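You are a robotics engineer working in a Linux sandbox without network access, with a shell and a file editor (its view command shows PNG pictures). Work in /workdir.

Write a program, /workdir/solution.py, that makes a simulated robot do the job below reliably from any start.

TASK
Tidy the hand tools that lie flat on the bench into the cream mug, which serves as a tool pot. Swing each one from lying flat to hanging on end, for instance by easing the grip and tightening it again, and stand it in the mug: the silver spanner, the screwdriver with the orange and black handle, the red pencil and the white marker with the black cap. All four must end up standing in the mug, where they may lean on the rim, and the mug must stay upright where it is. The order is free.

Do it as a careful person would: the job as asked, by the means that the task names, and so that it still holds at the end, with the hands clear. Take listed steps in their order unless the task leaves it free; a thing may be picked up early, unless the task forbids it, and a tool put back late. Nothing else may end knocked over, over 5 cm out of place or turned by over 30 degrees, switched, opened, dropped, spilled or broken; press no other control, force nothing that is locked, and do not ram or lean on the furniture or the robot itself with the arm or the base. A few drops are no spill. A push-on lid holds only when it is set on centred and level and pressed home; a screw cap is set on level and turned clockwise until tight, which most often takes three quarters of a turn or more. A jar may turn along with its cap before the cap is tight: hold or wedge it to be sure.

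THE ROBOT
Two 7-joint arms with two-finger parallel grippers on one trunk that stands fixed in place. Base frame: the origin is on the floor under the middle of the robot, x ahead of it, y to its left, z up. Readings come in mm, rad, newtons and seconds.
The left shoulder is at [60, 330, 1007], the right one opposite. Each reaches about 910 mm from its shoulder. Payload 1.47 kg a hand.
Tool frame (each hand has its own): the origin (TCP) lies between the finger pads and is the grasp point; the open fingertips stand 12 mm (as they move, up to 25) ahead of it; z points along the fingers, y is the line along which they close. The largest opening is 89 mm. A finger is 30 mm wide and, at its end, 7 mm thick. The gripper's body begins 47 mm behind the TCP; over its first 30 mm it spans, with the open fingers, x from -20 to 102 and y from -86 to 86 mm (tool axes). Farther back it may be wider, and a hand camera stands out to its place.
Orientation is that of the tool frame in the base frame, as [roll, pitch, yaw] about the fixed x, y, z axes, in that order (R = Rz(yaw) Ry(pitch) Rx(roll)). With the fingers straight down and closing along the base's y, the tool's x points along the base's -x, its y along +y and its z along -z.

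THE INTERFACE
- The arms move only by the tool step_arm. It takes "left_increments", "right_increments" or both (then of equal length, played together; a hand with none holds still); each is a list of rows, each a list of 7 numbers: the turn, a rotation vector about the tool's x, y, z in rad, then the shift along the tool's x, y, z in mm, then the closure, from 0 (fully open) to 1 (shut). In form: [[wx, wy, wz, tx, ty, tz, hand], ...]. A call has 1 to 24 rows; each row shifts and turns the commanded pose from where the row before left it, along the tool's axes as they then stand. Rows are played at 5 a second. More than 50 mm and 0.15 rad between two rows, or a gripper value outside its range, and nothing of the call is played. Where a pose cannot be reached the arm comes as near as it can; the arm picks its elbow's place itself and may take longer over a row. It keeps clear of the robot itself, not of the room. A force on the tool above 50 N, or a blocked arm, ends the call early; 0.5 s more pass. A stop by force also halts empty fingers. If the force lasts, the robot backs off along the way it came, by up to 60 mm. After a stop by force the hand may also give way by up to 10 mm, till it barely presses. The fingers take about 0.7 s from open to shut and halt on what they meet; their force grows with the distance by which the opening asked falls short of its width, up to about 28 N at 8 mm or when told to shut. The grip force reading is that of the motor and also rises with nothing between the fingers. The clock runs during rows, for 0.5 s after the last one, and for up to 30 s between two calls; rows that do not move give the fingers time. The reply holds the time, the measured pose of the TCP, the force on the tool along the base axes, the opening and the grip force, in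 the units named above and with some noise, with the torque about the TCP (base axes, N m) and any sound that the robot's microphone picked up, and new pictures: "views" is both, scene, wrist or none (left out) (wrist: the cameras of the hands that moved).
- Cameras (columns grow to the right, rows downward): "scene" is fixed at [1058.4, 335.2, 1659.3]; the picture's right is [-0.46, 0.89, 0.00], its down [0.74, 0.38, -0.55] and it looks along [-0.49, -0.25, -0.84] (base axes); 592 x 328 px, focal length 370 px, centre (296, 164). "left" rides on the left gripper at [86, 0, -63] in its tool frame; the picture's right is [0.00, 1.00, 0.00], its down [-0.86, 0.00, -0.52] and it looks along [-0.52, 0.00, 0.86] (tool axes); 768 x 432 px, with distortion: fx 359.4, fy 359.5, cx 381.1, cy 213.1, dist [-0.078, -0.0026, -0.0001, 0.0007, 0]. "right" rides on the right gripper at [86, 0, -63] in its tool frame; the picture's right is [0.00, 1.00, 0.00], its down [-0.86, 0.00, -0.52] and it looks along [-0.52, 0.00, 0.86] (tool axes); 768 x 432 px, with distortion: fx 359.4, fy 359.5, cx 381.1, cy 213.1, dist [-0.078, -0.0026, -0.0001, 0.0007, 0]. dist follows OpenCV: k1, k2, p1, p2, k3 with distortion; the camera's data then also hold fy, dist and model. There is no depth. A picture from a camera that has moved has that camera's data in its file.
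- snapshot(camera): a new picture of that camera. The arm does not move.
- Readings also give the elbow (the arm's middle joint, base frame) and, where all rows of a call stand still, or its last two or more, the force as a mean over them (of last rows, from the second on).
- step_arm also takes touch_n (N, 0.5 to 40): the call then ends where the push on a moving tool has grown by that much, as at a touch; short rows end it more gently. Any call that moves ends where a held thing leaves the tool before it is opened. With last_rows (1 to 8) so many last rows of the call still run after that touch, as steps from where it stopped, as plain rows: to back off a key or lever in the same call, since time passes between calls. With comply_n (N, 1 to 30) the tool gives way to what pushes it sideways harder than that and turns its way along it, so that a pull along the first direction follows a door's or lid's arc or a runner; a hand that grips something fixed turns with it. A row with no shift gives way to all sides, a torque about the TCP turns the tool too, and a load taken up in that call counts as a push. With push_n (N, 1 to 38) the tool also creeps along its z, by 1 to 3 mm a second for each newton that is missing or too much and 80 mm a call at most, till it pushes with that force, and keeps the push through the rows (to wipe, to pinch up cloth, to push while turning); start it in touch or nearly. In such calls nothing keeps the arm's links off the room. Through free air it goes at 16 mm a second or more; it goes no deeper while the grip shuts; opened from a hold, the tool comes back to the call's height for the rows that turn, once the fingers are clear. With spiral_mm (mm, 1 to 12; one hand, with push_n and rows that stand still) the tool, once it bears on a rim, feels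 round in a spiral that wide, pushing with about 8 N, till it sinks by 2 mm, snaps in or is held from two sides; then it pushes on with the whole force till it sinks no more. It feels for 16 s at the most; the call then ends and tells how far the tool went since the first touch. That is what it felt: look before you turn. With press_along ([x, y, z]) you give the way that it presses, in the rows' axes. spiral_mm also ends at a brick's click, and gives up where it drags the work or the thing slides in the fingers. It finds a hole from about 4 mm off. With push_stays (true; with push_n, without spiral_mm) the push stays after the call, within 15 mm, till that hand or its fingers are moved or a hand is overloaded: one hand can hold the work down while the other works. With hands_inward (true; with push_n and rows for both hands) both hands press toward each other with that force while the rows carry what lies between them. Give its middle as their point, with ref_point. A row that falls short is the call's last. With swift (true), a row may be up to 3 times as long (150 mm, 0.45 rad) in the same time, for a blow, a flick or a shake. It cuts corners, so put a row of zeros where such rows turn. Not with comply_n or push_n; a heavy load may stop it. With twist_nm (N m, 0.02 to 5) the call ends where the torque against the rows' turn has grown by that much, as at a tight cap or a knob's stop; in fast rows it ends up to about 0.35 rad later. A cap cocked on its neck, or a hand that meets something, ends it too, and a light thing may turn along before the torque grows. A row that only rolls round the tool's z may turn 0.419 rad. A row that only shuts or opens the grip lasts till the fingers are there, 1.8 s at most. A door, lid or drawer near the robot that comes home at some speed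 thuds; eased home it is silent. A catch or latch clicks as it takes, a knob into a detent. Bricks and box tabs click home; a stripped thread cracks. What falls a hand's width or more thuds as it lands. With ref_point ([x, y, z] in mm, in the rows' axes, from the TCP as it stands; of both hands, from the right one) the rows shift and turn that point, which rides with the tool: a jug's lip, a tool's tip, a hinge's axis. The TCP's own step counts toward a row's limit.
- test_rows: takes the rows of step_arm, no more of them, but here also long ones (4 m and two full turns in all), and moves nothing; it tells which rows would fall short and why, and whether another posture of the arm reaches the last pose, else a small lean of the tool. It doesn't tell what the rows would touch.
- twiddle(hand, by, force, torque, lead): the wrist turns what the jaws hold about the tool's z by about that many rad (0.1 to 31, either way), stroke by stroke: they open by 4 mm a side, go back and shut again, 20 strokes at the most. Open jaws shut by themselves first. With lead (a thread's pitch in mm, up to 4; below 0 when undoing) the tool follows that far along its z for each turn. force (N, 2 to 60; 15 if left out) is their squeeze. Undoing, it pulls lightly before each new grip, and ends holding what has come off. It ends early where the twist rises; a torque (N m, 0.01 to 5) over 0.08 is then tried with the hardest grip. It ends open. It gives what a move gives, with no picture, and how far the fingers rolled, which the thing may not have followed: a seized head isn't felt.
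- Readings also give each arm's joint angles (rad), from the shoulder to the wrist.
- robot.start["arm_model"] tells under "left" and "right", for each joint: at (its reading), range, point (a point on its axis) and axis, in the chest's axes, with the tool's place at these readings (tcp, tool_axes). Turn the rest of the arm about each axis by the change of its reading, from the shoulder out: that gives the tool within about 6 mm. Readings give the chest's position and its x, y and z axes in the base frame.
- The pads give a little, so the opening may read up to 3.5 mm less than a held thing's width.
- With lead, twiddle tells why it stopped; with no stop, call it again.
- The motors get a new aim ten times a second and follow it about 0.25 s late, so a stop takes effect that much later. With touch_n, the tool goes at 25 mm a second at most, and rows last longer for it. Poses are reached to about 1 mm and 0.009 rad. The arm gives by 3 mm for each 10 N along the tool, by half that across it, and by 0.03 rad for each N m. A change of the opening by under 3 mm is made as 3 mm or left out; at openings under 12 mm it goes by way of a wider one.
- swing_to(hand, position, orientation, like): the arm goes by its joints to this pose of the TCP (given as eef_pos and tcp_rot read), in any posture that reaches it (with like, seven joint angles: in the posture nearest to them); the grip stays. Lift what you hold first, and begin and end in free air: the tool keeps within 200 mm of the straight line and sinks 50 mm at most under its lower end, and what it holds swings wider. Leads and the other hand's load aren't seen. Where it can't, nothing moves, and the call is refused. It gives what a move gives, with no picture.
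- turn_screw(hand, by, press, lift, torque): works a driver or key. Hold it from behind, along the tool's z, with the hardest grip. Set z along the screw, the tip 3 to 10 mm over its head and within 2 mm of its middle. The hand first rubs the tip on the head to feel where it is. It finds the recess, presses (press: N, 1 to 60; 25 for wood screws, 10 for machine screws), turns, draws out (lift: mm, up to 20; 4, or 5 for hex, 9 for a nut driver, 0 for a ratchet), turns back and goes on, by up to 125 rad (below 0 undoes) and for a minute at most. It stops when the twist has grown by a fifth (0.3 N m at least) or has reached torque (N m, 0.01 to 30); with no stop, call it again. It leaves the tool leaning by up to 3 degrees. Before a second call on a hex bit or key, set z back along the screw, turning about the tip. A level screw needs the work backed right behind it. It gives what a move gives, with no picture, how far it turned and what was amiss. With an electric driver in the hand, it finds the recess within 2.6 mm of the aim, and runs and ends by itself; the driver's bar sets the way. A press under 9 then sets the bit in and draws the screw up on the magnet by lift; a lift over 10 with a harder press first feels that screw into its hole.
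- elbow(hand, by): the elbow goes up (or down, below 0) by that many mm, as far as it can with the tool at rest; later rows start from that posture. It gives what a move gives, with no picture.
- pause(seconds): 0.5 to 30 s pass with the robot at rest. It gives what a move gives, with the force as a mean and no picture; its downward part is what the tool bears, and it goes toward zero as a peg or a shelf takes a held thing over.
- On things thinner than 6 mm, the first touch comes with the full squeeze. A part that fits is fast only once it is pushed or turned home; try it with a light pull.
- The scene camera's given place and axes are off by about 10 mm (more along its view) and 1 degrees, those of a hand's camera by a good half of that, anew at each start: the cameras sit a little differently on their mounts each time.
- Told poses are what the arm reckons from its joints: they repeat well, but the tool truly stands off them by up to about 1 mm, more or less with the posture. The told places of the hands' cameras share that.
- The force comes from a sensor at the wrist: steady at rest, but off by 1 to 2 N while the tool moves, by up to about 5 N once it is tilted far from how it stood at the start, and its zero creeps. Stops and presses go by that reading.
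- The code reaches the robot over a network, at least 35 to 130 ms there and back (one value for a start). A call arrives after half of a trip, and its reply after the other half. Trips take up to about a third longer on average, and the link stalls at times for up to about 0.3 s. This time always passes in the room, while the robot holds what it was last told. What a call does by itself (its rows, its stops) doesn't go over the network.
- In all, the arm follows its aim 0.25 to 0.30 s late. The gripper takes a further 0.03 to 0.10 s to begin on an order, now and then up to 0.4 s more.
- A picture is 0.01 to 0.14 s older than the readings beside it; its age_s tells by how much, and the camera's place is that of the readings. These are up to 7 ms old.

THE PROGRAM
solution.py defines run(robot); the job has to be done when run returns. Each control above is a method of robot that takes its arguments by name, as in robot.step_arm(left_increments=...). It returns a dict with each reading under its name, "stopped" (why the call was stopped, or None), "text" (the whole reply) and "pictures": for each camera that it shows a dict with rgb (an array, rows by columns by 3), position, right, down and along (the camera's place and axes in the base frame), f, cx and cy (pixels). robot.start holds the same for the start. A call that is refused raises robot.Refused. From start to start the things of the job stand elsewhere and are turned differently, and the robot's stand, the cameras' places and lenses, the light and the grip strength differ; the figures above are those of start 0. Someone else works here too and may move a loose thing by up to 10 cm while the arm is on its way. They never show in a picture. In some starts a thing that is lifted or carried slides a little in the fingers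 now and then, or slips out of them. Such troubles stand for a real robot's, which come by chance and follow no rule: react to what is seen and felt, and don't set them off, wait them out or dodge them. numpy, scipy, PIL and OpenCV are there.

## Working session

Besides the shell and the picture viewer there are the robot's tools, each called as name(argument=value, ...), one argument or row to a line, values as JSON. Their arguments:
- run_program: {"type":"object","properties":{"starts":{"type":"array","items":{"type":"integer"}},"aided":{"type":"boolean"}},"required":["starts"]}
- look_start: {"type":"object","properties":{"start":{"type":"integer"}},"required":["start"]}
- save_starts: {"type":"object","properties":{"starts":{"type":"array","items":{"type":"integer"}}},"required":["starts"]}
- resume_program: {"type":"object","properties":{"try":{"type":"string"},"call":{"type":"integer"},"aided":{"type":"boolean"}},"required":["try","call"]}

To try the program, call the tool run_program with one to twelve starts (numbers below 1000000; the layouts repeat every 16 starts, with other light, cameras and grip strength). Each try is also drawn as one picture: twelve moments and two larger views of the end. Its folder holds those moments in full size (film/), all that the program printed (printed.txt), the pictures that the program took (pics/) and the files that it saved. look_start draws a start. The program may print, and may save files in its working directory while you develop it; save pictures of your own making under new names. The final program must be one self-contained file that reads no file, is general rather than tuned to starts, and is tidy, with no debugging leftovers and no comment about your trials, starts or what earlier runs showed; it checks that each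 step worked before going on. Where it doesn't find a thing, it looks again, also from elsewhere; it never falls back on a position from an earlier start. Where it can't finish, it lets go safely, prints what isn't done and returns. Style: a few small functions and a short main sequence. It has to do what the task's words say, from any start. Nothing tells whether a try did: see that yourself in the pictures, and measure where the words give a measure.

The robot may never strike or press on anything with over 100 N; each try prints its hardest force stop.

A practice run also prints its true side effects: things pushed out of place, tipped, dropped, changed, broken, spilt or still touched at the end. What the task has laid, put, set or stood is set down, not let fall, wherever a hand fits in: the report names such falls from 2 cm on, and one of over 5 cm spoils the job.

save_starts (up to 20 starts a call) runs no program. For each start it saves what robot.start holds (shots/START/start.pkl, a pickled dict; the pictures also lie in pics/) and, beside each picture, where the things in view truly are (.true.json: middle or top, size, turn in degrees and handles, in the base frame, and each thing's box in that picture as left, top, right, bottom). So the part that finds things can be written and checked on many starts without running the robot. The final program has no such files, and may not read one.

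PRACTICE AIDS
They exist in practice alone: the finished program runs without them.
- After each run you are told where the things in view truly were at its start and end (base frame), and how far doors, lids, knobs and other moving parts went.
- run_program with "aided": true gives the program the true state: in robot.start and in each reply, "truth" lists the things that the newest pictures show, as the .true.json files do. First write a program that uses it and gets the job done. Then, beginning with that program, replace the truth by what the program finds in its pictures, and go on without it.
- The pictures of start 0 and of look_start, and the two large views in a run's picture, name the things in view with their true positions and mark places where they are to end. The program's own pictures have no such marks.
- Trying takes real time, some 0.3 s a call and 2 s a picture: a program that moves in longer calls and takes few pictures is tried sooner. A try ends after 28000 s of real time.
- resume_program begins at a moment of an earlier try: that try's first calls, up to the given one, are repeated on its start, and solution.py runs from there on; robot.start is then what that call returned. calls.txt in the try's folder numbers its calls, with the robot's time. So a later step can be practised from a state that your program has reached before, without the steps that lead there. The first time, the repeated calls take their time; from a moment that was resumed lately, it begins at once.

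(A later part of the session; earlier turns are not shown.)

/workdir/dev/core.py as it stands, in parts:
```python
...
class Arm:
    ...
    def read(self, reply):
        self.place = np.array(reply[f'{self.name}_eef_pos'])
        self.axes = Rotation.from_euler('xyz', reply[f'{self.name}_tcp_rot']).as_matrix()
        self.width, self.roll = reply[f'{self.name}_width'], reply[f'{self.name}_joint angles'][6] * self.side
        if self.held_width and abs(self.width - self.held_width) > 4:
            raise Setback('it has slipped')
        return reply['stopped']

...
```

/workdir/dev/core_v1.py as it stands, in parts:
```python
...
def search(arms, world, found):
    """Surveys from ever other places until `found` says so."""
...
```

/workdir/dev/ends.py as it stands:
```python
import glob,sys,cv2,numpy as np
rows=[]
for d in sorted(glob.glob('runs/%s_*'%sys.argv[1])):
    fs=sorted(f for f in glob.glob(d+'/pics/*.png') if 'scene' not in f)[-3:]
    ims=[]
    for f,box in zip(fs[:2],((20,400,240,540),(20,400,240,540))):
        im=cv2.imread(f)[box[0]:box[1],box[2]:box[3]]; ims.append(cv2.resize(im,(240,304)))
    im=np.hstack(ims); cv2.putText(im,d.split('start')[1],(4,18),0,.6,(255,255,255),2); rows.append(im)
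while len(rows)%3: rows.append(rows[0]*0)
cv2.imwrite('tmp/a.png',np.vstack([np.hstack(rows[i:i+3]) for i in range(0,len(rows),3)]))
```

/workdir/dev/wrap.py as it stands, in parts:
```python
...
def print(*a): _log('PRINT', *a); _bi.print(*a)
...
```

run_program(
  starts=[127,143,159,119,129,121,123,124,117,118,130,131],
  aided=true,
)

```text
start 127: the program ran to its end; ended at 486 s after 265 calls; force stops 0; side effects: none; picture: runs/036_start127/film.png
truly, at the start (base frame, mm): spanner middle [603.0, 211.0, 754.0], turned 163.0 degrees; mug middle [647.0, -52.0, 797.0], turned -126.0 degrees; cross screwdriver middle [598.0, -194.0, 765.0], turned -6.0 degrees; pencil middle [773.0, 146.0, 754.0], turned 5.0 degrees; whiteboard marker middle [677.0, -276.0, 759.0], turned -90.0 degrees; tester switch middle [795.0, 686.0, 777.0], slid to 0.0 (shut 0.0, open 8.0); tester knob middle [799.0, 726.0, 783.0], turned to 0.0 degrees (shut 0.0, open 270.0); pan right key middle [797.0, 566.0, 778.0], slid to -0.0 (shut 0.0, open 2.0); servo plug middle [821.0, 660.0, 782.0], turned -90.0 degrees; lift down key middle [797.0, 538.0, 778.0], slid to -0.0 (shut 0.0, open 2.0)
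truly, at the end (base frame, mm): spanner middle [647.0, -6.0, 842.0], turned -62.0 degrees; mug middle [647.0, -52.0, 797.0], turned -126.0 degrees; cross screwdriver middle [650.0, -56.0, 858.0], turned -102.0 degrees; pencil middle [634.0, -52.0, 834.0], turned 86.0 degrees; whiteboard marker middle [674.0, -31.0, 834.0], turned 28.0 degrees
truly, parts that move: tester switch slides from 0 (shut) to 8 (open) mm: 0 at the start, 0 to 0 on the way, 0 at the end; tester knob turns from 0 (shut) to 270 (open) degrees: 0 at the start, 0 to 0 on the way, 0 at the end; pan right key slides from 0 (shut) to 2 (open) mm: -0 at the start, -0 to -0 on the way, -0 at the end; lift down key slides from 0 (shut) to 2 (open) mm: -0 at the start, -0 to -0 on the way, -0 at the end; home key slides from 0 (shut) to 2 (open) mm: -0 at the start, -0 to -0 on the way, -0 at the end; tilt down key slides from 0 (shut) to 2 (open) mm: -0 at the start, -0 to -0 on the way, -0 at the end; shutter key slides from 0 (shut) to 2 (open) mm: -0 at the start, -0 to -0 on the way, -0 at the end; elbow down key slides from 0 (shut) to 2 (open) mm: -0 at the start, -0 to -0 on the way, -0 at the end
screwdriver: the fingers do not hold it
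screwdriver: it is first moved to where the hand has room
spanner: it has slipped
All four tools stand in the mug.

start 143: the program ran to its end; ended at 296 s after 161 calls; force stops 0; side effects: none; picture: runs/036_start143/film.png
truly, at the start (base frame, mm): spanner middle [603.0, 211.0, 754.0], turned 163.0 degrees; mug middle [647.0, -52.0, 797.0], turned -126.0 degrees; cross screwdriver middle [598.0, -194.0, 765.0], turned -6.0 degrees; pencil middle [773.0, 146.0, 754.0], turned 5.0 degrees; whiteboard marker middle [677.0, -276.0, 759.0], turned -90.0 degrees
truly, at the end (base frame, mm): spanner middle [650.0, -6.0, 840.0], turned -65.0 degrees; mug middle [647.0, -52.0, 797.0], turned -126.0 degrees; cross screwdriver middle [667.0, -61.0, 858.0], turned -49.0 degrees; pencil middle [638.0, -54.0, 832.0], turned 88.0 degrees; whiteboard marker middle [681.0, -35.0, 834.0], turned 13.0 degrees
truly, parts that move: home key slides from 0 (shut) to 2 (open) mm: -0 at the start, -0 to -0 on the way, -0 at the end; tilt down key slides from 0 (shut) to 2 (open) mm: -0 at the start, -0 to -0 on the way, -0 at the end; shutter key slides from 0 (shut) to 2 (open) mm: -0 at the start, -0 to -0 on the way, -0 at the end; elbow down key slides from 0 (shut) to 2 (open) mm: -0 at the start, -0 to -0 on the way, -0 at the end; tilt up key slides from 0 (shut) to 2 (open) mm: -0 at the start, -0 to -0 on the way, -0 at the end; lift down key slides from 0 (shut) to 2 (open) mm: -0 at the start, -0 to -0 on the way, -0 at the end; elbow up key slides from 0 (shut) to 2 (open) mm: -0 at the start, -0 to -0 on the way, -0 at the end; parts scale tare button slides from 0 (shut) to 2 (open) mm: -0 at the start, -0 to -0 on the way, -0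 at the end
All four tools stand in the mug.

start 159: the program ran to its end; ended at 380 s after 199 calls; force stops 0; side effects: none; picture: runs/036_start159/film.png
truly, at the start (base frame, mm): spanner middle [603.0, 211.0, 754.0], turned 163.0 degrees; mug middle [647.0, -52.0, 797.0], turned -126.0 degrees; cross screwdriver middle [598.0, -194.0, 765.0], turned -6.0 degrees; pencil middle [773.0, 146.0, 754.0], turned 5.0 degrees; whiteboard marker middle [677.0, -276.0, 759.0], turned -90.0 degrees
truly, at the end (base frame, mm): spanner middle [645.0, -7.0, 842.0], turned -60.0 degrees; mug middle [647.0, -52.0, 797.0], turned -126.0 degrees; cross screwdriver middle [653.0, -54.0, 858.0], turned -113.0 degrees; pencil middle [635.0, -53.0, 833.0], turned 89.0 degrees; whiteboard marker middle [675.0, -30.0, 834.0], turned 31.0 degrees
truly, parts that move: home key slides from 0 (shut) to 2 (open) mm: -0 at the start, -0 to -0 on the way, -0 at the end; tilt down key slides from 0 (shut) to 2 (open) mm: -0 at the start, -0 to -0 on the way, -0 at the end; shutter key slides from 0 (shut) to 2 (open) mm: -0 at the start, -0 to -0 on the way, -0 at the end; elbow down key slides from 0 (shut) to 2 (open) mm: -0 at the start, -0 to -0 on the way, -0 at the end; tilt up key slides from 0 (shut) to 2 (open) mm: -0 at the start, -0 to -0 on the way, -0 at the end; lift down key slides from 0 (shut) to 2 (open) mm: -0 at the start, -0 to -0 on the way, -0 at the end; elbow up key slides from 0 (shut) to 2 (open) mm: -0 at the start, -0 to -0 on the way, -0 at the end; pan right key slides from 0 (shut) to 2 (open) mm: -0 at the start, -0 to -0 on the way, -0 at the end
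screwdriver: the fingers do not hold it
All four tools stand in the mug.

start 119: the program ran to its end; ended at 299 s after 161 calls; force stops 0; side effects: none; picture: runs/036_start119/film.png
truly, at the start (base frame, mm): spanner middle [580.0, 155.0, 754.0], turned 82.0 degrees; mug middle [710.0, -84.0, 797.0], turned 14.0 degrees; cross screwdriver middle [602.0, -279.0, 765.0], turned 82.0 degrees; pencil middle [718.0, 229.0, 754.0], turned 173.0 degrees; whiteboard marker middle [727.0, -276.0, 759.0], turned -90.0 degrees; black marker cap middle [670.0, -276.0, 759.0], turned -90.0 degrees
truly, at the end (base frame, mm): spanner middle [679.0, -59.0, 842.0], turned -73.0 degrees; mug middle [710.0, -84.0, 797.0], turned 14.0 degrees; cross screwdriver middle [681.0, -104.0, 858.0], turned -112.0 degrees; pencil middle [665.0, -100.0, 841.0], turned -90.0 degrees; whiteboard marker middle [711.0, -79.0, 813.0], turned 107.0 degrees
truly, parts that move: home key slides from 0 (shut) to 2 (open) mm: -0 at the start, -0 to -0 on the way, -0 at the end; tilt down key slides from 0 (shut) to 2 (open) mm: -0 at the start, -0 to -0 on the way, -0 at the end; shutter key slides from 0 (shut) to 2 (open) mm: -0 at the start, -0 to -0 on the way, -0 at the end; elbow down key slides from 0 (shut) to 2 (open) mm: -0 at the start, -0 to -0 on the way, -0 at the end; tilt up key slides from 0 (shut) to 2 (open) mm: -0 at the start, -0 to -0 on the way, -0 at the end; lift down key slides from 0 (shut) to 2 (open) mm: -0 at the start, -0 to -0 on the way, -0 at the end; elbow up key slides from 0 (shut) to 2 (open) mm: -0 at the start, -0 to -0 on the way, -0 at the end; pan right key slides from 0 (shut) to 2 (open) mm: -0 at the start, -0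 to -0 on the way, -0 at the end
All four tools stand in the mug.

start 129: the program ran to its end; ended at 307 s after 162 calls; force stops 0; side effects: none; picture: runs/036_start129/film.png
truly, at the start (base frame, mm): spanner middle [656.0, 217.0, 754.0], turned 166.0 degrees; mug middle [672.0, 90.0, 797.0], turned 116.0 degrees; cross screwdriver middle [590.0, -200.0, 765.0], turned -90.0 degrees; pencil middle [731.0, 406.0, 754.0], turned -136.0 degrees; whiteboard marker middle [677.0, -226.0, 759.0], turned -90.0 degrees
truly, at the end (base frame, mm): spanner middle [669.0, 105.0, 843.0], turned -74.0 degrees; mug middle [672.0, 90.0, 797.0], turned 116.0 degrees; cross screwdriver middle [673.0, 55.0, 858.0], turned -99.0 degrees; pencil middle [656.0, 56.0, 838.0], turned -85.0 degrees; whiteboard marker middle [696.0, 85.0, 834.0], turned 40.0 degrees
truly, parts that move: home key slides from 0 (shut) to 2 (open) mm: -0 at the start, -0 to -0 on the way, -0 at the end; tilt down key slides from 0 (shut) to 2 (open) mm: -0 at the start, -0 to -0 on the way, -0 at the end; shutter key slides from 0 (shut) to 2 (open) mm: -0 at the start, -0 to -0 on the way, -0 at the end; elbow down key slides from 0 (shut) to 2 (open) mm: -0 at the start, -0 to -0 on the way, -0 at the end; tilt up key slides from 0 (shut) to 2 (open) mm: -0 at the start, -0 to -0 on the way, -0 at the end; elbow up key slides from 0 (shut) to 2 (open) mm: -0 at the start, -0 to -0 on the way, -0 at the end; lift down key slides from 0 (shut) to 2 (open) mm: -0 at the start, -0 to -0 on the way, -0 at the end; tight bore of the green idler wheel slides from 0 (shut) to 5 (open) mm: 0 at the start, 0 to 0 on the way, 0 at the end
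All four tools stand in the mug.

start 121: the program ran to its end; ended at 302 s after 161 calls; force stops 0; side effects: none; picture: runs/036_start121/film.png
truly, at the start (base frame, mm): spanner middle [614.0, 204.0, 754.0], turned 83.0 degrees; mug middle [705.0, 111.0, 797.0], turned 99.0 degrees; cross screwdriver middle [562.0, -194.0, 765.0], turned 92.0 degrees; pencil middle [765.0, 353.0, 754.0], turned -132.0 degrees; whiteboard marker middle [677.0, -276.0, 759.0], turned -90.0 degrees
truly, at the end (base frame, mm): spanner middle [703.0, 125.0, 843.0], turned 90.0 degrees; mug middle [705.0, 111.0, 797.0], turned 99.0 degrees; cross screwdriver middle [704.0, 76.0, 858.0], turned -117.0 degrees; pencil middle [689.0, 71.0, 836.0], turned -77.0 degrees; whiteboard marker middle [727.0, 100.0, 834.0], turned 42.0 degrees
truly, parts that move: home key slides from 0 (shut) to 2 (open) mm: -0 at the start, -0 to -0 on the way, -0 at the end; tilt down key slides from 0 (shut) to 2 (open) mm: -0 at the start, -0 to -0 on the way, -0 at the end; shutter key slides from 0 (shut) to 2 (open) mm: -0 at the start, -0 to -0 on the way, -0 at the end; elbow down key slides from 0 (shut) to 2 (open) mm: -0 at the start, -0 to -0 on the way, -0 at the end; tilt up key slides from 0 (shut) to 2 (open) mm: -0 at the start, -0 to -0 on the way, -0 at the end; lift down key slides from 0 (shut) to 2 (open) mm: -0 at the start, -0 to -0 on the way, -0 at the end; elbow up key slides from 0 (shut) to 2 (open) mm: -0 at the start, -0 to -0 on the way, -0 at the end; parts scale tare button slides from 0 (shut) to 2 (open) mm: -0 at the start, -0 to -0 on the way, -0 at the end
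All four tools stand in the mug.

start 123: the program ran to its end; ended at 534 s after 309 calls; force stops 0; side effects: none; picture: runs/036_start123/film.png
truly, at the start (base frame, mm): spanner middle [576.0, 313.0, 754.0], turned 104.0 degrees; mug middle [640.0, 40.0, 797.0], turned -114.0 degrees; cross screwdriver middle [493.0, -148.0, 765.0], turned 87.0 degrees; pencil middle [620.0, 176.0, 754.0], turned -15.0 degrees; whiteboard marker middle [627.0, -276.0, 759.0], turned -90.0 degrees; black marker cap middle [570.0, -275.0, 759.0], turned -90.0 degrees
truly, at the end (base frame, mm): spanner middle [638.0, 87.0, 843.0], turned -65.0 degrees; mug middle [640.0, 40.0, 797.0], turned -114.0 degrees; cross screwdriver middle [638.0, 40.0, 858.0], turned -90.0 degrees; pencil middle [620.0, 45.0, 836.0], turned 81.0 degrees; whiteboard marker middle [665.0, 65.0, 834.0], turned 36.0 degrees
truly, parts that move: home key slides from 0 (shut) to 2 (open) mm: -0 at the start, -0 to -0 on the way, -0 at the end; tilt down key slides from 0 (shut) to 2 (open) mm: -0 at the start, -0 to -0 on the way, -0 at the end; shutter key slides from 0 (shut) to 2 (open) mm: -0 at the start, -0 to -0 on the way, -0 at the end; elbow down key slides from 0 (shut) to 2 (open) mm: -0 at the start, -0 to -0 on the way, -0 at the end; tilt up key slides from 0 (shut) to 2 (open) mm: -0 at the start, -0 to -0 on the way, -0 at the end; elbow up key slides from 0 (shut) to 2 (open) mm: -0 at the start, -0 to -0 on the way, -0 at the end; lift down key slides from 0 (shut) to 2 (open) mm: -0 at the start, -0 to -0 on the way, -0 at the end; parts scale tare button slides from 0 (shut) to 2 (open) mm: -0 at the start, -0 to -0 on the way, -0 at the end
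screwdriver: the fingers do not hold it
screwdriver: it has slipped
spanner: it has slipped
spanner: it has slipped
All four tools stand in the mug.

start 124: the program ran to its end; ended at 721 s after 417 calls; force stops 0; side effects: none; picture: runs/036_start124/film.png
truly, at the start (base frame, mm): spanner middle [487.0, 394.0, 754.0], turned 102.0 degrees; mug middle [618.0, 51.0, 797.0], turned 14.0 degrees; cross screwdriver middle [540.0, -150.0, 765.0], turned -90.0 degrees; pencil middle [664.0, 419.0, 754.0], turned 108.0 degrees; whiteboard marker middle [627.0, -176.0, 759.0], turned -90.0 degrees; black marker cap middle [570.0, -175.0, 759.0], turned -90.0 degrees
truly, at the end (base frame, mm): spanner middle [601.0, 74.0, 844.0], turned -75.0 degrees; mug middle [618.0, 51.0, 797.0], turned 14.0 degrees; cross screwdriver middle [597.0, 26.0, 857.0], turned -53.0 degrees; pencil middle [574.0, 41.0, 833.0], turned 63.0 degrees; whiteboard marker middle [618.0, 56.0, 834.0], turned 38.0 degrees
truly, parts that move: home key slides from 0 (shut) to 2 (open) mm: -0 at the start, -0 to -0 on the way, -0 at the end; shutter key slides from 0 (shut) to 2 (open) mm: -0 at the start, -0 to -0 on the way, -0 at the end; tilt down key slides from 0 (shut) to 2 (open) mm: -0 at the start, -0 to -0 on the way, -0 at the end; tilt up key slides from 0 (shut) to 2 (open) mm: -0 at the start, -0 to -0 on the way, -0 at the end; elbow down key slides from 0 (shut) to 2 (open) mm: -0 at the start, -0 to -0 on the way, -0 at the end; lens focus ring turns from 0 (shut) to 120 (open) degrees: 0 at the start, 0 to 0 on the way, 0 at the end; camera head turns from 0 (shut) to 40 (open) degrees: 0 at the start, 0 to 0 on the way, 0 at the end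; parts scale tare button slides from 0 (shut) to 2 (open) mm: -0 at the start, -0 to -0 on the way, -0 at the end
screwdriver: the fingers do not hold it
screwdriver: it has slipped
screwdriver: it is first moved to where the hand has room
spanner: it has slipped
spanner: it has slipped
spanner: it has slipped
All four tools stand in the mug.

start 117: the program ran to its end; ended at 366 s after 196 calls; force stops 0; side effects: none; picture: runs/036_start117/film.png
truly, at the start (base frame, mm): spanner middle [531.0, 200.0, 754.0], turned -100.0 degrees; mug middle [699.0, 43.0, 797.0], turned 96.0 degrees; cross screwdriver middle [641.0, -196.0, 765.0], turned 163.0 degrees; pencil middle [674.0, 230.0, 754.0], turned 59.0 degrees; whiteboard marker middle [677.0, -276.0, 759.0], turned -90.0 degrees; black marker cap middle [620.0, -276.0, 759.0], turned -90.0 degrees
truly, at the end (base frame, mm): spanner middle [694.0, 56.0, 842.0], turned -66.0 degrees; mug middle [699.0, 43.0, 797.0], turned 96.0 degrees; cross screwdriver middle [693.0, 10.0, 858.0], turned -110.0 degrees; pencil middle [676.0, 12.0, 834.0], turned 80.0 degrees; whiteboard marker middle [721.0, 31.0, 834.0], turned 43.0 degrees
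truly, parts that move: home key slides from 0 (shut) to 2 (open) mm: -0 at the start, -0 to -0 on the way, -0 at the end; tilt down key slides from 0 (shut) to 2 (open) mm: -0 at the start, -0 to -0 on the way, -0 at the end; shutter key slides from 0 (shut) to 2 (open) mm: -0 at the start, -0 to -0 on the way, -0 at the end; elbow down key slides from 0 (shut) to 2 (open) mm: -0 at the start, -0 to -0 on the way, -0 at the end; tilt up key slides from 0 (shut) to 2 (open) mm: -0 at the start, -0 to -0 on the way, -0 at the end; lift down key slides from 0 (shut) to 2 (open) mm: -0 at the start, -0 to -0 on the way, -0 at the end; elbow up key slides from 0 (shut) to 2 (open) mm: -0 at the start, -0 to -0 on the way, -0 at the end; pan right key slides from 0 (shut) to 2 (open) mm: -0 at the start, -0 to -0 on the way, -0 at the end
spanner: it has slipped
All four tools stand in the mug.

start 118: the program ran to its end; ended at 479 s after 247 calls; force stops 0; side effects: none; picture: runs/036_start118/film.png
truly, at the start (base frame, mm): spanner middle [480.0, 260.0, 754.0], turned -98.0 degrees; mug middle [627.0, 141.0, 797.0], turned -16.0 degrees; cross screwdriver middle [516.0, -100.0, 765.0], turned -138.0 degrees; pencil middle [648.0, 279.0, 754.0], turned -153.0 degrees; whiteboard marker middle [627.0, -226.0, 759.0], turned -90.0 degrees; black marker cap middle [570.0, -226.0, 759.0], turned -90.0 degrees
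truly, at the end (base frame, mm): spanner middle [605.0, 177.0, 843.0], turned -75.0 degrees; mug middle [627.0, 141.0, 797.0], turned -16.0 degrees; cross screwdriver middle [605.0, 128.0, 858.0], turned -98.0 degrees; pencil middle [588.0, 130.0, 833.0], turned 87.0 degrees; whiteboard marker middle [628.0, 155.0, 834.0], turned 50.0 degrees; black marker cap middle [627.0, 156.0, 777.0], turned 50.0 degrees
truly, parts that move: home key slides from 0 (shut) to 2 (open) mm: -0 at the start, -0 to -0 on the way, -0 at the end; shutter key slides from 0 (shut) to 2 (open) mm: -0 at the start, -0 to -0 on the way, -0 at the end; tilt down key slides from 0 (shut) to 2 (open) mm: -0 at the start, -0 to -0 on the way, -0 at the end; tilt up key slides from 0 (shut) to 2 (open) mm: -0 at the start, -0 to -0 on the way, -0 at the end; elbow down key slides from 0 (shut) to 2 (open) mm: -0 at the start, -0 to -0 on the way, -0 at the end; elbow up key slides from 0 (shut) to 2 (open) mm: -0 at the start, -0 to -0 on the way, -0 at the end; lens focus ring turns from 0 (shut) to 120 (open) degrees: 0 at the start, 0 to 0 on the way, 0 at the end; camera head turns from 0 (shut) to 40 (open) degrees: 0 at the start, 0 to 0 on the way, 0 at the end
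screwdriver: it has slipped
screwdriver: it has slid too far in the fingers
All four tools stand in the mug.

start 130: the program ran to its end; ended at 305 s after 162 calls; force stops 0; side effects: none; picture: runs/036_start130/film.png
truly, at the start (base frame, mm): spanner middle [560.0, 150.0, 754.0], turned -98.0 degrees; mug middle [684.0, 54.0, 797.0], turned 159.0 degrees; cross screwdriver middle [587.0, -146.0, 765.0], turned 165.0 degrees; pencil middle [658.0, 294.0, 754.0], turned -118.0 degrees; whiteboard marker middle [677.0, -226.0, 759.0], turned -90.0 degrees; black marker cap middle [620.0, -225.0, 759.0], turned -90.0 degrees
truly, at the end (base frame, mm): spanner middle [693.0, 79.0, 843.0], turned -70.0 degrees; mug middle [684.0, 54.0, 797.0], turned 159.0 degrees; cross screwdriver middle [697.0, 36.0, 858.0], turned -108.0 degrees; pencil middle [678.0, 31.0, 835.0], turned -90.0 degrees; whiteboard marker middle [719.0, 59.0, 834.0], turned 41.0 degrees
truly, parts that move: home key slides from 0 (shut) to 2 (open) mm: -0 at the start, -0 to -0 on the way, -0 at the end; tilt down key slides from 0 (shut) to 2 (open) mm: -0 at the start, -0 to -0 on the way, -0 at the end; shutter key slides from 0 (shut) to 2 (open) mm: -0 at the start, -0 to -0 on the way, -0 at the end; elbow down key slides from 0 (shut) to 2 (open) mm: -0 at the start, -0 to -0 on the way, -0 at the end; tilt up key slides from 0 (shut) to 2 (open) mm: -0 at the start, -0 to -0 on the way, -0 at the end; elbow up key slides from 0 (shut) to 2 (open) mm: -0 at the start, -0 to -0 on the way, -0 at the end; lift down key slides from 0 (shut) to 2 (open) mm: -0 at the start, -0 to -0 on the way, -0 at the end; parts scale tare button slides from 0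 (shut) to 2 (open) mm: -0 at the start, -0 to -0 on the way, -0 at the end
All four tools stand in the mug.

start 131: the program ran to its end; ended at 370 s after 209 calls; force stops 0; side effects: none; picture: runs/036_start131/film.png
truly, at the start (base frame, mm): spanner middle [408.0, 231.0, 754.0], turned 41.0 degrees; mug middle [511.0, 23.0, 797.0], turned -51.0 degrees; cross screwdriver middle [404.0, -171.0, 765.0], turned -84.0 degrees; pencil middle [566.0, 359.0, 754.0], turned -96.0 degrees; whiteboard marker middle [527.0, -276.0, 759.0], turned -90.0 degrees; black marker cap middle [470.0, -276.0, 759.0], turned -90.0 degrees; parts tray middle [675.0, -135.0, 760.0], turned -90.0 degrees; thumb nut middle [650.0, 60.0, 764.0], turned -63.0 degrees
truly, at the end (base frame, mm): spanner middle [492.0, 68.0, 841.0], turned -63.0 degrees; mug middle [511.0, 23.0, 797.0], turned -51.0 degrees; cross screwdriver middle [492.0, 18.0, 858.0], turned -82.0 degrees; pencil middle [475.0, 25.0, 835.0], turned -101.0 degrees; whiteboard marker middle [522.0, 40.0, 834.0], turned 44.0 degrees; parts scale tare button middle [639.0, -415.0, 769.0], slid to -0.0 (shut 0.0, open 2.0)
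truly, parts that move: parts scale tare button slides from 0 (shut) to 2 (open) mm: -0 at the start, -0 to -0 on the way, -0 at the end; home key slides from 0 (shut) to 2 (open) mm: -0 at the start, -0 to -0 on the way, -0 at the end; shutter key slides from 0 (shut) to 2 (open) mm: -0 at the start, -0 to -0 on the way, -0 at the end; tilt down key slides from 0 (shut) to 2 (open) mm: -0 at the start, -0 to -0 on the way, -0 at the end; tilt up key slides from 0 (shut) to 2 (open) mm: -0 at the start, -0 to -0 on the way, -0 at the end; elbow down key slides from 0 (shut) to 2 (open) mm: -0 at the start, -0 to -0 on the way, -0 at the end; elbow up key slides from 0 (shut) to 2 (open) mm: -0 at the start, -0 to -0 on the way, -0 at the end; lift down key slides from 0 (shut) to 2 (open) mm: -0 at the start, -0 to -0 on the way, -0 at the end
screwdriver: it has slipped
All four tools stand in the mug.
```

```bash
cd /workdir; cp dev/core_v9.py solution.py; grep -h plan_carry runs/036_*/log.txt | awk '{for(i=1;i<=NF;i++) if($i=="h") print $(i+1)}' | sort -n | uniq -c; grep -E 'SHORT|REFUSED' runs/036_*/log.txt | cut -c1-170; echo; for d in runs/036_start{127,123,124,117,131}; do echo == $d; grep -v '      ' $d/log.txt | grep -E -B3 'PRINT.*(slip)' | cut -c1-150; done
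```

```text
     50 820
     11 890
      1 1010
runs/036_start130/log.txt: 51  107.4 REFUSED swing_to left it found no way there; nothing moved

== runs/036_start127
203  379.0 find_lying spanner [45] 0.67 mid [600. 212. 754.] ax [ 95. -30.   0.] err [-2.8  1.4  0. ] (0.3s)
203  379.0 plan_grasp left (126, False, 0.0, False) [636.4 200.9 775. ] yaw -17 (0.1s)
207  385.8 plan_carry [650. 246. 820.] h 820 (0.3s)
216  401.8 PRINT spanner: it has slipped
== runs/036_start123
 89  158.7 find_lying screwdriver [20] 0.66 mid [ 501. -142.  766.] ax [13. 99.  0.] err [-1.4  1.   0.5] (0.3s)
 89  158.7 plan_grasp right (145, False, -0.2, False) [506.2 -98.2 775. ] yaw 82 (0.0s)
 94  166.7 plan_carry [ 637. -223.  820.] h 820 (0.2s)
103  179.2 PRINT screwdriver: it has slipped
--
193  343.3 find_lying spanner [39] 0.64 mid [574. 316. 754.] ax [ 25. -97.   0.] err [-2.3  2.9  0. ] (0.3s)
193  343.3 plan_grasp left (126, False, 0.0, False) [583.1 279.1 775. ] yaw -75 (0.1s)
198  351.1 plan_carry [644. 339. 820.] h 820 (0.2s)
207  365.9 PRINT spanner: it has slipped
--
237  416.0 find_lying spanner [47] 0.60 mid [643. 368. 754.] ax [ 25. -97.   0.] err [-2.2  2.9  0. ] (0.3s)
237  416.0 plan_grasp left (126, False, 0.0, False) [652.3 331.1 775. ] yaw -75 (0.1s)
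241  422.5 plan_carry [644. 338. 820.] h 820 (0.2s)
250  431.0 PRINT spanner: it has slipped
== runs/036_start124
 99  190.0 find_mug [21] 0.54 [599.8  47.8 750. ] err [-1.2  1. ] (0.1s)
101  191.7 find_held screwdriver [21, 22] 0.47 reach 142 pivot -9 depth 17 mid [ 590. -112.  970.] ax [  1.   5. 100.] err [ 3.3  1.7 -1.8] (0.6s)
101  191.7 plan_slot [ -4. -14.   0.] swerve 0.0 (0.4s)
108  203.8 PRINT screwdriver: it has slipped
--
250  455.3 plan_grasp left (126, False, 0.0, False) [493.4 359.8 775. ] yaw -77 (0.1s)
255  463.2 plan_carry [596. 330. 820.] h 820 (0.2s)
260  473.9 find_mug [54] 0.46 [600.4  46.9 750. ] err [-0.7  0.1] (0.1s)
268  487.3 PRINT spanner: it has slipped
--
298  539.1 find_lying spanner [62] 0.67 mid [598. 389. 754.] ax [  -9. -100.    0.] err [-1.2  2.4  0. ] (0.3s)
298  539.1 plan_grasp left (126, False, 0.0, False) [594.3 351.6 775. ] yaw -95 (0.1s)
302  545.6 plan_carry [596. 329. 820.] h 820 (0.2s)
311  554.0 PRINT spanner: it has slipped
--
341  603.8 find_lying spanner [70] 0.69 mid [598. 389. 754.] ax [  -7. -100.    0.] err [-0.6  3.5  0. ] (0.3s)
341  603.8 plan_grasp left (126, False, 0.0, False) [595.9 351.6 775. ] yaw -93 (0.1s)
345  610.2 plan_carry [596. 329. 820.] h 820 (0.2s)
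354  619.1 PRINT spanner: it has slipped
== runs/036_start117
131  246.1 find_lying spanner [30] 0.75 mid [532. 197. 754.] ax [17. 99.  0.] err [ 0.6 -3.4  0. ] (0.4s)
131  246.1 plan_grasp left (126, False, 0.0, False) [538. 234. 775.] yaw 80 (0.1s)
136  254.9 plan_carry [700. 308. 820.] h 820 (0.4s)
147  280.3 PRINT spanner: it has slipped
== runs/036_start131
 64  121.0 find_lying screwdriver [15] 0.73 mid [ 404. -173.  766.] ax [ 12. -99.   0.] err [-0.5 -1.7  0.5] (0.3s)
 64  121.0 plan_grasp right (129, False, -0.2, False) [ 406.9 -200.6  775. ] yaw -83 (0.1s)
 69  128.7 plan_carry [ 491. -258.  820.] h 820 (0.4s)
 79  143.0 PRINT screwdriver: it has slipped
```

```bash
cd /workdir; grep -n -B6 -A8 'plan_carry' runs/036_start143/log.txt | sed -n 33,50p | cut -c1-170; python3 dev/ends.py 036
```

```text
117- 98  180.1 find_lying pencil [23] 0.95 mid [775. 145. 754.] ax [-100.   -9.    0.] err [ 1.9 -0.5  0. ] (0.3s)
118- 98  180.1 plan_grasp left (147, False, 0.0, False) [715.6 140.4 775. ] yaw -175 (0.1s)
119- 99  181.6       step_ l [715 141 819] w 21.7 q [ 0.3  0.9 -0.1  1.1  0.1  1.1 -2.8] elb 1145 F [0. 0. 0.]  
120-100  183.6       step_ l [716 140 784] w 21.7 q [ 0.3  1.  -0.1  1.1  0.1  1.1 -2.8] elb 1132 F [ 0.  0. -0.]  
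121-101  185.7       step_ l [716 140 776] w 21.7 q [ 0.3  1.  -0.1  1.1  0.1  1.1 -2.8] elb 1127 F [-0.  0.  1.] STOP stopped in row 8 (left hand): the force on the tool
122-102  186.7       step_ l [716 140 776] w 7.6 q [ 0.3  1.  -0.1  1.1  0.1  1.1 -2.8] elb 1127 F [0. 0. 0.]  
123:102  186.7 plan_carry [647. 263. 820.] h 890 (0.6s)
124-103  192.4       step_ l [647 263 890] w 7.6 q [ 0.4  0.5 -0.3  1.6  0.2  1.1 -1.7] elb 1242 F [0. 0. 0.]  
125-104  193.5       step_ l [648 264 820] w 7.6 q [ 0.3  0.6 -0.3  1.7  0.2  0.9 -1.8] elb 1223 F [0. 0. 0.]  
126-105  194.4       elbow l [647 264 820] w 7.6 q [ 0.3  0.6 -0.3  1.7  0.2  0.9 -1.8] elb 1223 F [0. 0. 0.]  
127-106  197.8       step_ l [642 283 937] w 7.6 q [-0.4  0.7  0.1  1.7  1.4  1.6 -2.4] elb 1198 F [-1.  0. -1.]  
128-107  202.0       swing r [ 452  -18 1024] w 88.9 q [ 0.7 -0.3  0.2  2.6 -2.1  0.8  2.5] elb 1304 F [1. 2. 4.]  
129-108  202.0 find_mug [24] 0.52 [658.5 -39.9 750. ] err [ 1.2 -2. ] (0.1s)
130-109  203.8       step_ l [ 644  146 1010] w 7.6 q [-0.3  0.5  0.2  1.9  1.6  1.4 -2.3] elb 1245 F [-1.  1. -1.]  
131-110  203.8 find_held pencil [24, 25] 0.64 reach 146 pivot 1 depth 25 mid [649. 122. 951.] ax [  0.  -2. 100.] err [ 0.4 -3.  -1.1] (0.5s)
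--
159-132  242.2 find_lying spanner [30] 0.66 mid [599. 211. 754.] ax [ 95. -30.   0.] err [-3.8  0.3  0. ] (0.3s)
160-132  242.2 plan_grasp left (126, False, 0.0, False) [635.4 199.8 775. ] yaw -17 (0.1s)
```

View /workdir/tmp/a.png

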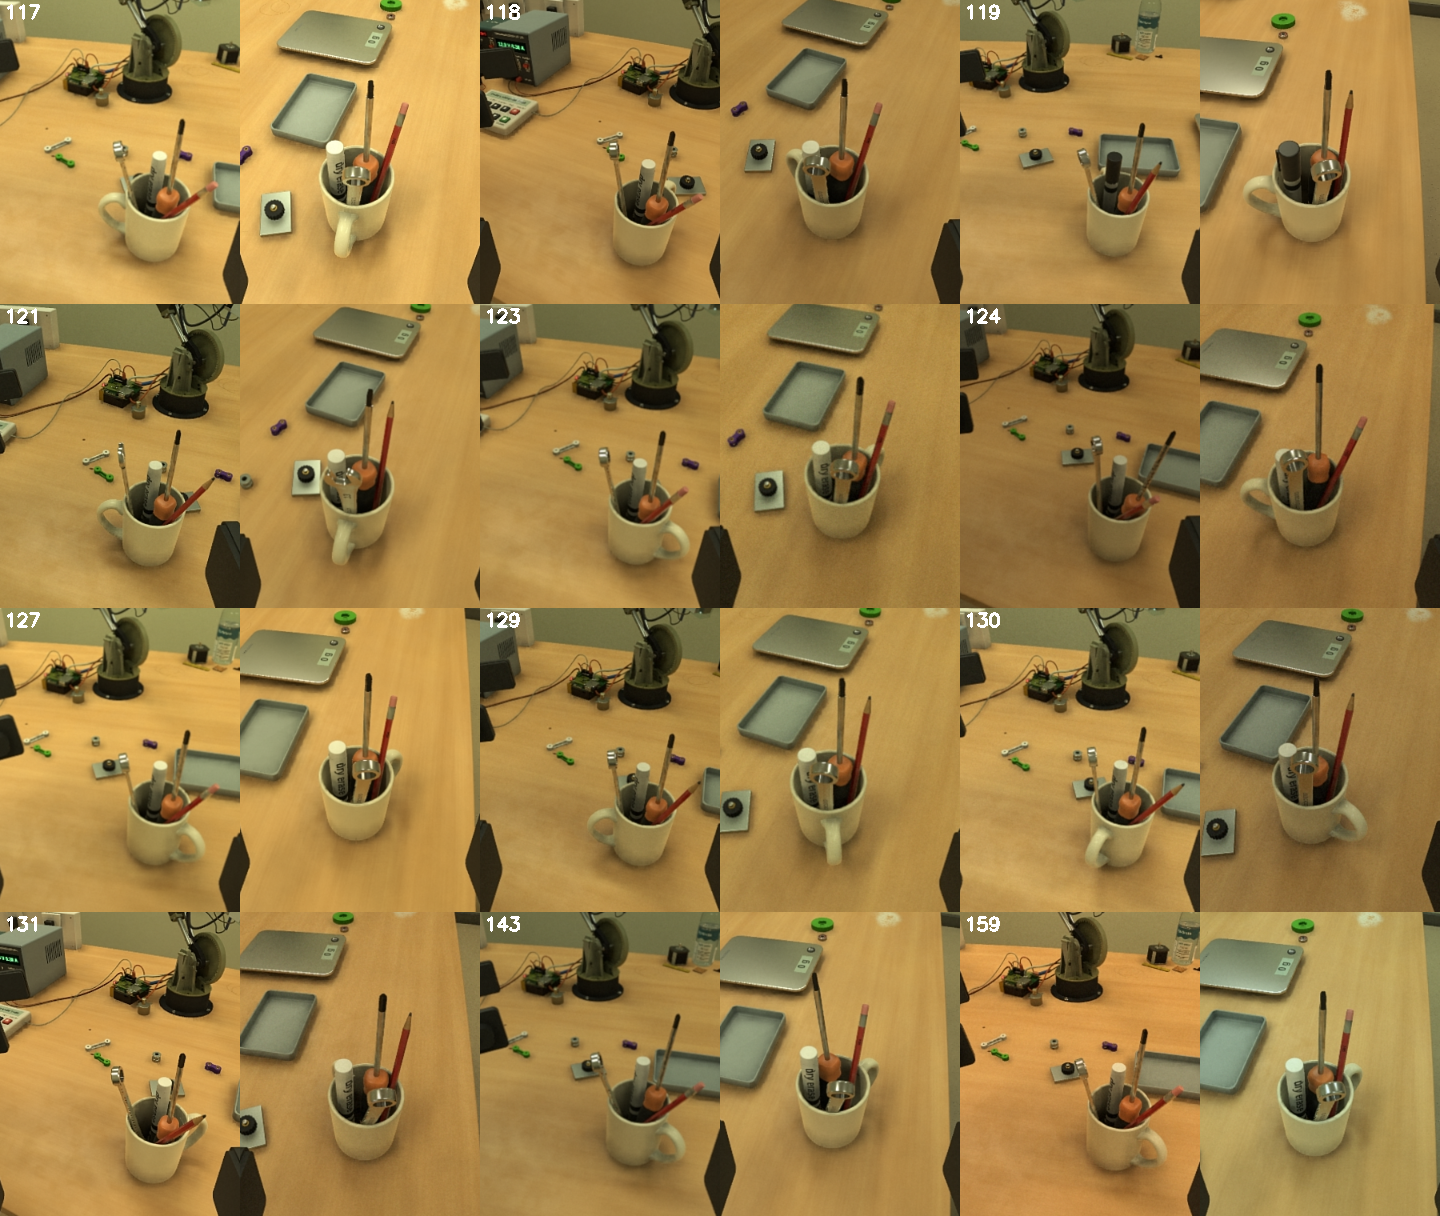

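```bash
cd /workdir; grep -B8 'h 1010' runs/036_*/log.txt | grep -v '      ' | cut -c1-190; echo; awk '$1>=298 && $1<=312' runs/036_start124/log.txt | cut -c1-150; echo; awk '$1>=237 && $1<=251' runs/036_start123/log.txt | cut -c1-150
```

```text
runs/036_start124/log.txt-138  257.5 find_lying screwdriver [30] 0.61 mid [549.  29. 766.] ax [-39.  92.   0.] err [ 4.9 -2.7  2.5] (0.6s)
runs/036_start124/log.txt-138  257.5 plan_grasp left (24.66, True, 0.45, True) [516.8 105.  775. ] yaw -66 (0.1s)
runs/036_start124/log.txt:142  263.6 plan_carry [608. 445. 820.] h 1010 (0.2s)

298  539.1 find_lying spanner [62] 0.67 mid [598. 389. 754.] ax [  -9. -100.    0.] err [-1.2  2.4  0. ] (0.3s)
298  539.1 plan_grasp left (126, False, 0.0, False) [594.3 351.6 775. ] yaw -95 (0.1s)
299  540.4       step_ l [595 352 820] w 25.7 q [ 0.2  0.4 -0.2  2.   0.1  0.8 -1.8] elb 1255 F [ 0.  1. -1.]  
300  542.6       step_ l [594 351 786] w 25.7 q [ 0.2  0.5 -0.2  2.   0.1  0.7 -1.8] elb 1243 F [ 0.  0. -0.]  
301  544.7       step_ l [594 352 775] w 25.7 q [ 0.2  0.5 -0.2  2.   0.2  0.7 -1.8] elb 1239 F [ 1.  0. -0.] STOP stopped in row 8 (left hand): the f
302  545.6       step_ l [595 351 776] w 13.2 q [ 0.2  0.5 -0.2  2.   0.2  0.7 -1.8] elb 1239 F [0. 0. 0.]  
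302  545.6 plan_carry [596. 329. 820.] h 820 (0.2s)
303  547.1       step_ l [595 345 820] w 0.0 q [ 0.2  0.4 -0.2  2.   0.1  0.8 -1.8] elb 1254 F [ 0.  0. -0.] STOP stopped in row 4 (left hand): the he
304  547.9       step_ l [596 346 819] w 0.0 q [ 0.2  0.4 -0.2  2.   0.1  0.8 -1.8] elb 1254 F [ 1.  0. -0.]  
305  548.6       step_ l [595 351 820] w 0.0 q [ 0.2  0.4 -0.2  2.   0.1  0.8 -1.8] elb 1254 F [ 1.  0. -1.]  
306  549.4       step_ l [595 351 820] w 0.0 q [ 0.2  0.4 -0.2  2.   0.1  0.8 -1.8] elb 1255 F [ 1. -0. -1.]  
307  550.2       step_ l [595 352 821] w 0.0 q [ 0.2  0.4 -0.2  2.   0.1  0.8 -1.8] elb 1255 F [ 1.  0. -0.]  
308  551.1       step_ l [595 329 820] w 0.0 q [ 0.2  0.4 -0.2  2.   0.1  0.8 -1.7] elb 1254 F [ 0. -0. -1.]  
309  552.1       step_ l [596 330 820] w 0.0 q [ 0.2  0.4 -0.2  1.9  0.1  0.8 -1.8] elb 1254 F [ 0.  0. -0.]  
310  552.8       step_ l [596 329 820] w 0.0 q [ 0.2  0.4 -0.2  2.   0.1  0.8 -1.8] elb 1254 F [ 0.  0. -0.]  
311  554.0       step_ l [596 329 820] w 55.2 q [ 0.2  0.4 -0.2  2.   0.1  0.8 -1.8] elb 1254 F [ 1.  0. -1.]  
311  554.0 PRINT spanner: it has slipped
312  556.2       step_ l [ 595  329 1070] w 55.2 q [ 0.2  0.2 -0.2  1.5  0.   1.4 -1.7] elb 1283 F [ 0.  0. -1.]  

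237  416.0 find_lying spanner [47] 0.60 mid [643. 368. 754.] ax [ 25. -97.   0.] err [-2.2  2.9  0. ] (0.3s)
237  416.0 plan_grasp left (126, False, 0.0, False) [652.3 331.1 775. ] yaw -75 (0.1s)
238  417.4       step_ l [653 331 821] w 25.5 q [ 0.1  0.6 -0.1  1.7  0.1  0.9 -1.4] elb 1223 F [ 0.  0. -0.]  
239  419.6       step_ l [652 332 785] w 25.5 q [ 0.1  0.6 -0.1  1.7  0.1  0.8 -1.4] elb 1212 F [ 0.  0. -0.]  
240  421.6       step_ l [653 331 775] w 25.5 q [ 0.1  0.7 -0.1  1.7  0.1  0.8 -1.4] elb 1207 F [0. 0. 0.] STOP stopped in row 7 (left hand): the forc
241  422.5       step_ l [653 331 775] w 13.2 q [ 0.1  0.7 -0.1  1.7  0.1  0.8 -1.4] elb 1208 F [0. 0. 0.]  
241  422.5 plan_carry [644. 338. 820.] h 820 (0.2s)
242  423.9       step_ l [648 335 820] w 0.0 q [ 0.1  0.6 -0.1  1.7  0.1  0.9 -1.4] elb 1229 F [ 1. -0. -0.] STOP stopped in row 4 (left hand): the he
243  424.6       step_ l [647 335 820] w 0.0 q [ 0.1  0.6 -0.1  1.7  0.1  0.9 -1.4] elb 1228 F [ 1.  0. -1.]  
244  425.6       step_ l [653 331 820] w 0.0 q [ 0.1  0.6 -0.1  1.7  0.1  0.9 -1.4] elb 1224 F [ 0.  0. -1.]  
245  426.3       step_ l [653 331 820] w 0.0 q [ 0.1  0.6 -0.1  1.7  0.1  0.9 -1.4] elb 1224 F [ 0.  0. -0.]  
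246  427.1       step_ l [654 330 820] w 0.0 q [ 0.1  0.6 -0.1  1.7  0.1  0.9 -1.4] elb 1223 F [ 0.  0. -1.]  
247  427.9       step_ l [643 339 820] w 0.0 q [ 0.1  0.5 -0.1  1.7  0.1  0.9 -1.4] elb 1230 F [ 1.  0. -0.]  
248  429.0       step_ l [644 338 820] w 0.0 q [ 0.   0.5 -0.   1.7  0.   0.9 -1.7] elb 1229 F [ 0.  0. -1.]  
249  429.8       step_ l [644 338 820] w 0.0 q [ 0.   0.5 -0.   1.7  0.   0.9 -1.7] elb 1229 F [ 0.  0. -0.]  
250  431.0       step_ l [644 338 820] w 54.9 q [ 0.   0.5 -0.   1.7  0.   0.9 -1.7] elb 1229 F [ 0.  0. -0.]  
250  431.0 PRINT spanner: it has slipped
251  433.1       step_ l [ 643  339 1069] w 54.9 q [ 0.   0.4 -0.   1.2  0.   1.5 -1.7] elb 1257 F [ 1.  0. -1.]  
```

```bash
cd /workdir; python3 - <<'E'
import glob,re,collections
C=collections.Counter()
for f in sorted(glob.glob('runs/02[3-7]_*/log.txt')+glob.glob('runs/036_*/log.txt')):
    L=open(f).read().split('\n'); tool=None; out=[]
    for i,l in enumerate(L):
        m=re.search(r'find_lying (\w+)',l)
        if m: tool=m.group(1)
        if 'plan_carry' in l:
            C[tool,'picks']+=1; n0=int(l.split()[0]); t0=float(l.split()[1])
            w=[float(x) for x in re.findall(r' w ([\d.]+)',' '.join(L[i-3:i]))][-1]
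            for k in L[i+1:]:
                if 'PRINT' in k or 'find_standing' in k or ' lower True' in k: break
                if 'the he' in k or re.search(r' w 0\.\d ',k):
                    z=re.search(r'\[ *(-?\d+) +(-?\d+) +(\d+)\]',k)
                    C[tool,'slip']+=1; out.append('%s w%.1f +%d %.0fs z%s'%(tool[:4],w,int(k.split()[0])-n0,float(k.split()[1])-t0,z.group(3))); break
    if out: print(f.split('/')[1],out)
print(sorted(C.items()))
E
```

```text
023_start81 ['span w13.2 +1 3s z890', 'span w14.9 +4 22s z820', 'span w13.2 +1 4s z820']
023_start86 ['penc w7.8 +1 2s z820']
023_start90 ['scre w6.0 +7 20s z993', 'scre w34.0 +3 4s z974', 'penc w7.7 +7 15s z1010']
023_start92 ['scre w6.0 +1 3s z820']
024_start90 ['scre w6.0 +1 2s z820']
026_start100 ['scre w5.9 +1 2s z820', 'span w13.3 +1 3s z820']
026_start101 ['span w13.2 +10 23s z975']
026_start102 ['scre w6.1 +1 2s z819']
026_start103 ['mark w19.0 +1 2s z819', 'mark w19.0 +1 2s z888', 'scre w6.1 +1 3s z821']
026_start104 ['scre w6.3 +1 1s z812', 'span w13.2 +2 7s z820', 'span w13.2 +1 2s z820']
026_start93 ['scre w6.0 +1 3s z821', 'scre w6.0 +1 3s z820']
026_start96 ['span w13.2 +1 2s z819']
026_start99 ['penc w7.5 +1 2s z820']
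027_start106 ['scre w5.9 +2 8s z820', 'penc w7.3 +1 4s z820']
027_start107 ['scre w5.9 +3 6s z919', 'penc w7.6 +9 34s z1012']
027_start108 ['scre w5.9 +1 4s z821', 'scre w5.9 +1 2s z820', 'scre w5.9 +1 3s z820', 'scre w5.9 +3 9s z910', 'span w13.3 +1 2s z820']
036_start117 ['span w13.2 +2 8s z820']
036_start118 ['scre w6.0 +1 3s z820']
036_start123 ['scre w6.0 +1 2s z820', 'span w13.2 +3 4s z867', 'span w13.2 +1 1s z820']
036_start124 ['scre w6.0 +9 22s z1007', 'span w13.2 +1 2s z820', 'span w13.2 +1 2s z820']
036_start127 ['span w13.2 +1 4s z820']
036_start131 ['scre w6.5 +1 1s z816']
[(('marker', 'picks'), 50), (('marker', 'slip'), 2), (('pencil', 'picks'), 53), (('pencil', 'slip'), 5), (('screwdriver', 'picks'), 75), (('screwdriver', 'slip'), 20), (('spanner', 'picks'), 65), (('spanner', 'slip'), 15)]
```

```bash
cd /workdir; cp dev/core.py dev/core_v10.py; cp dev/core.py solution.py; awk 'length>120' solution.py | wc -l; grep -nE 'truth|open\(|pickle|import ' solution.py; python3 -m pyflakes solution.py 2>&1 | head; diff dev/core_v9.py solution.py
```

```text
0
7:from dataclasses import dataclass, field, replace
8:from itertools import combinations, product
10:import cv2
11:import numpy as np
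12:from scipy.optimize import least_squares
13:from scipy.spatial.transform import Rotation
python3.13: No module named pyflakes
753a754,760
> def drawn_back(world, grip, place, yaw):
>     """The hand's place, moved along the level tool until its foot is short of the small parts behind the mug."""
>     outward = -np.cos(yaw)
>     excess = place[0] + grip.reach * outward - world.mug[0] - 50
>     return place + heading(yaw) * (np.clip(excess / outward, 0, 160) if outward > .5 else 0)
> 
> 
760c767,768
<         way = (place, yaw), (place + (0, aside * arm.side, 0), yaw), (spot, yaw), (spot, last_yaw)
---
>         first, second = (drawn_back(world, grip, point, yaw) for point in (place + (0, aside * arm.side, 0), spot))
>         way = (place, yaw), (first, yaw), (second, yaw), (spot, last_yaw)
```

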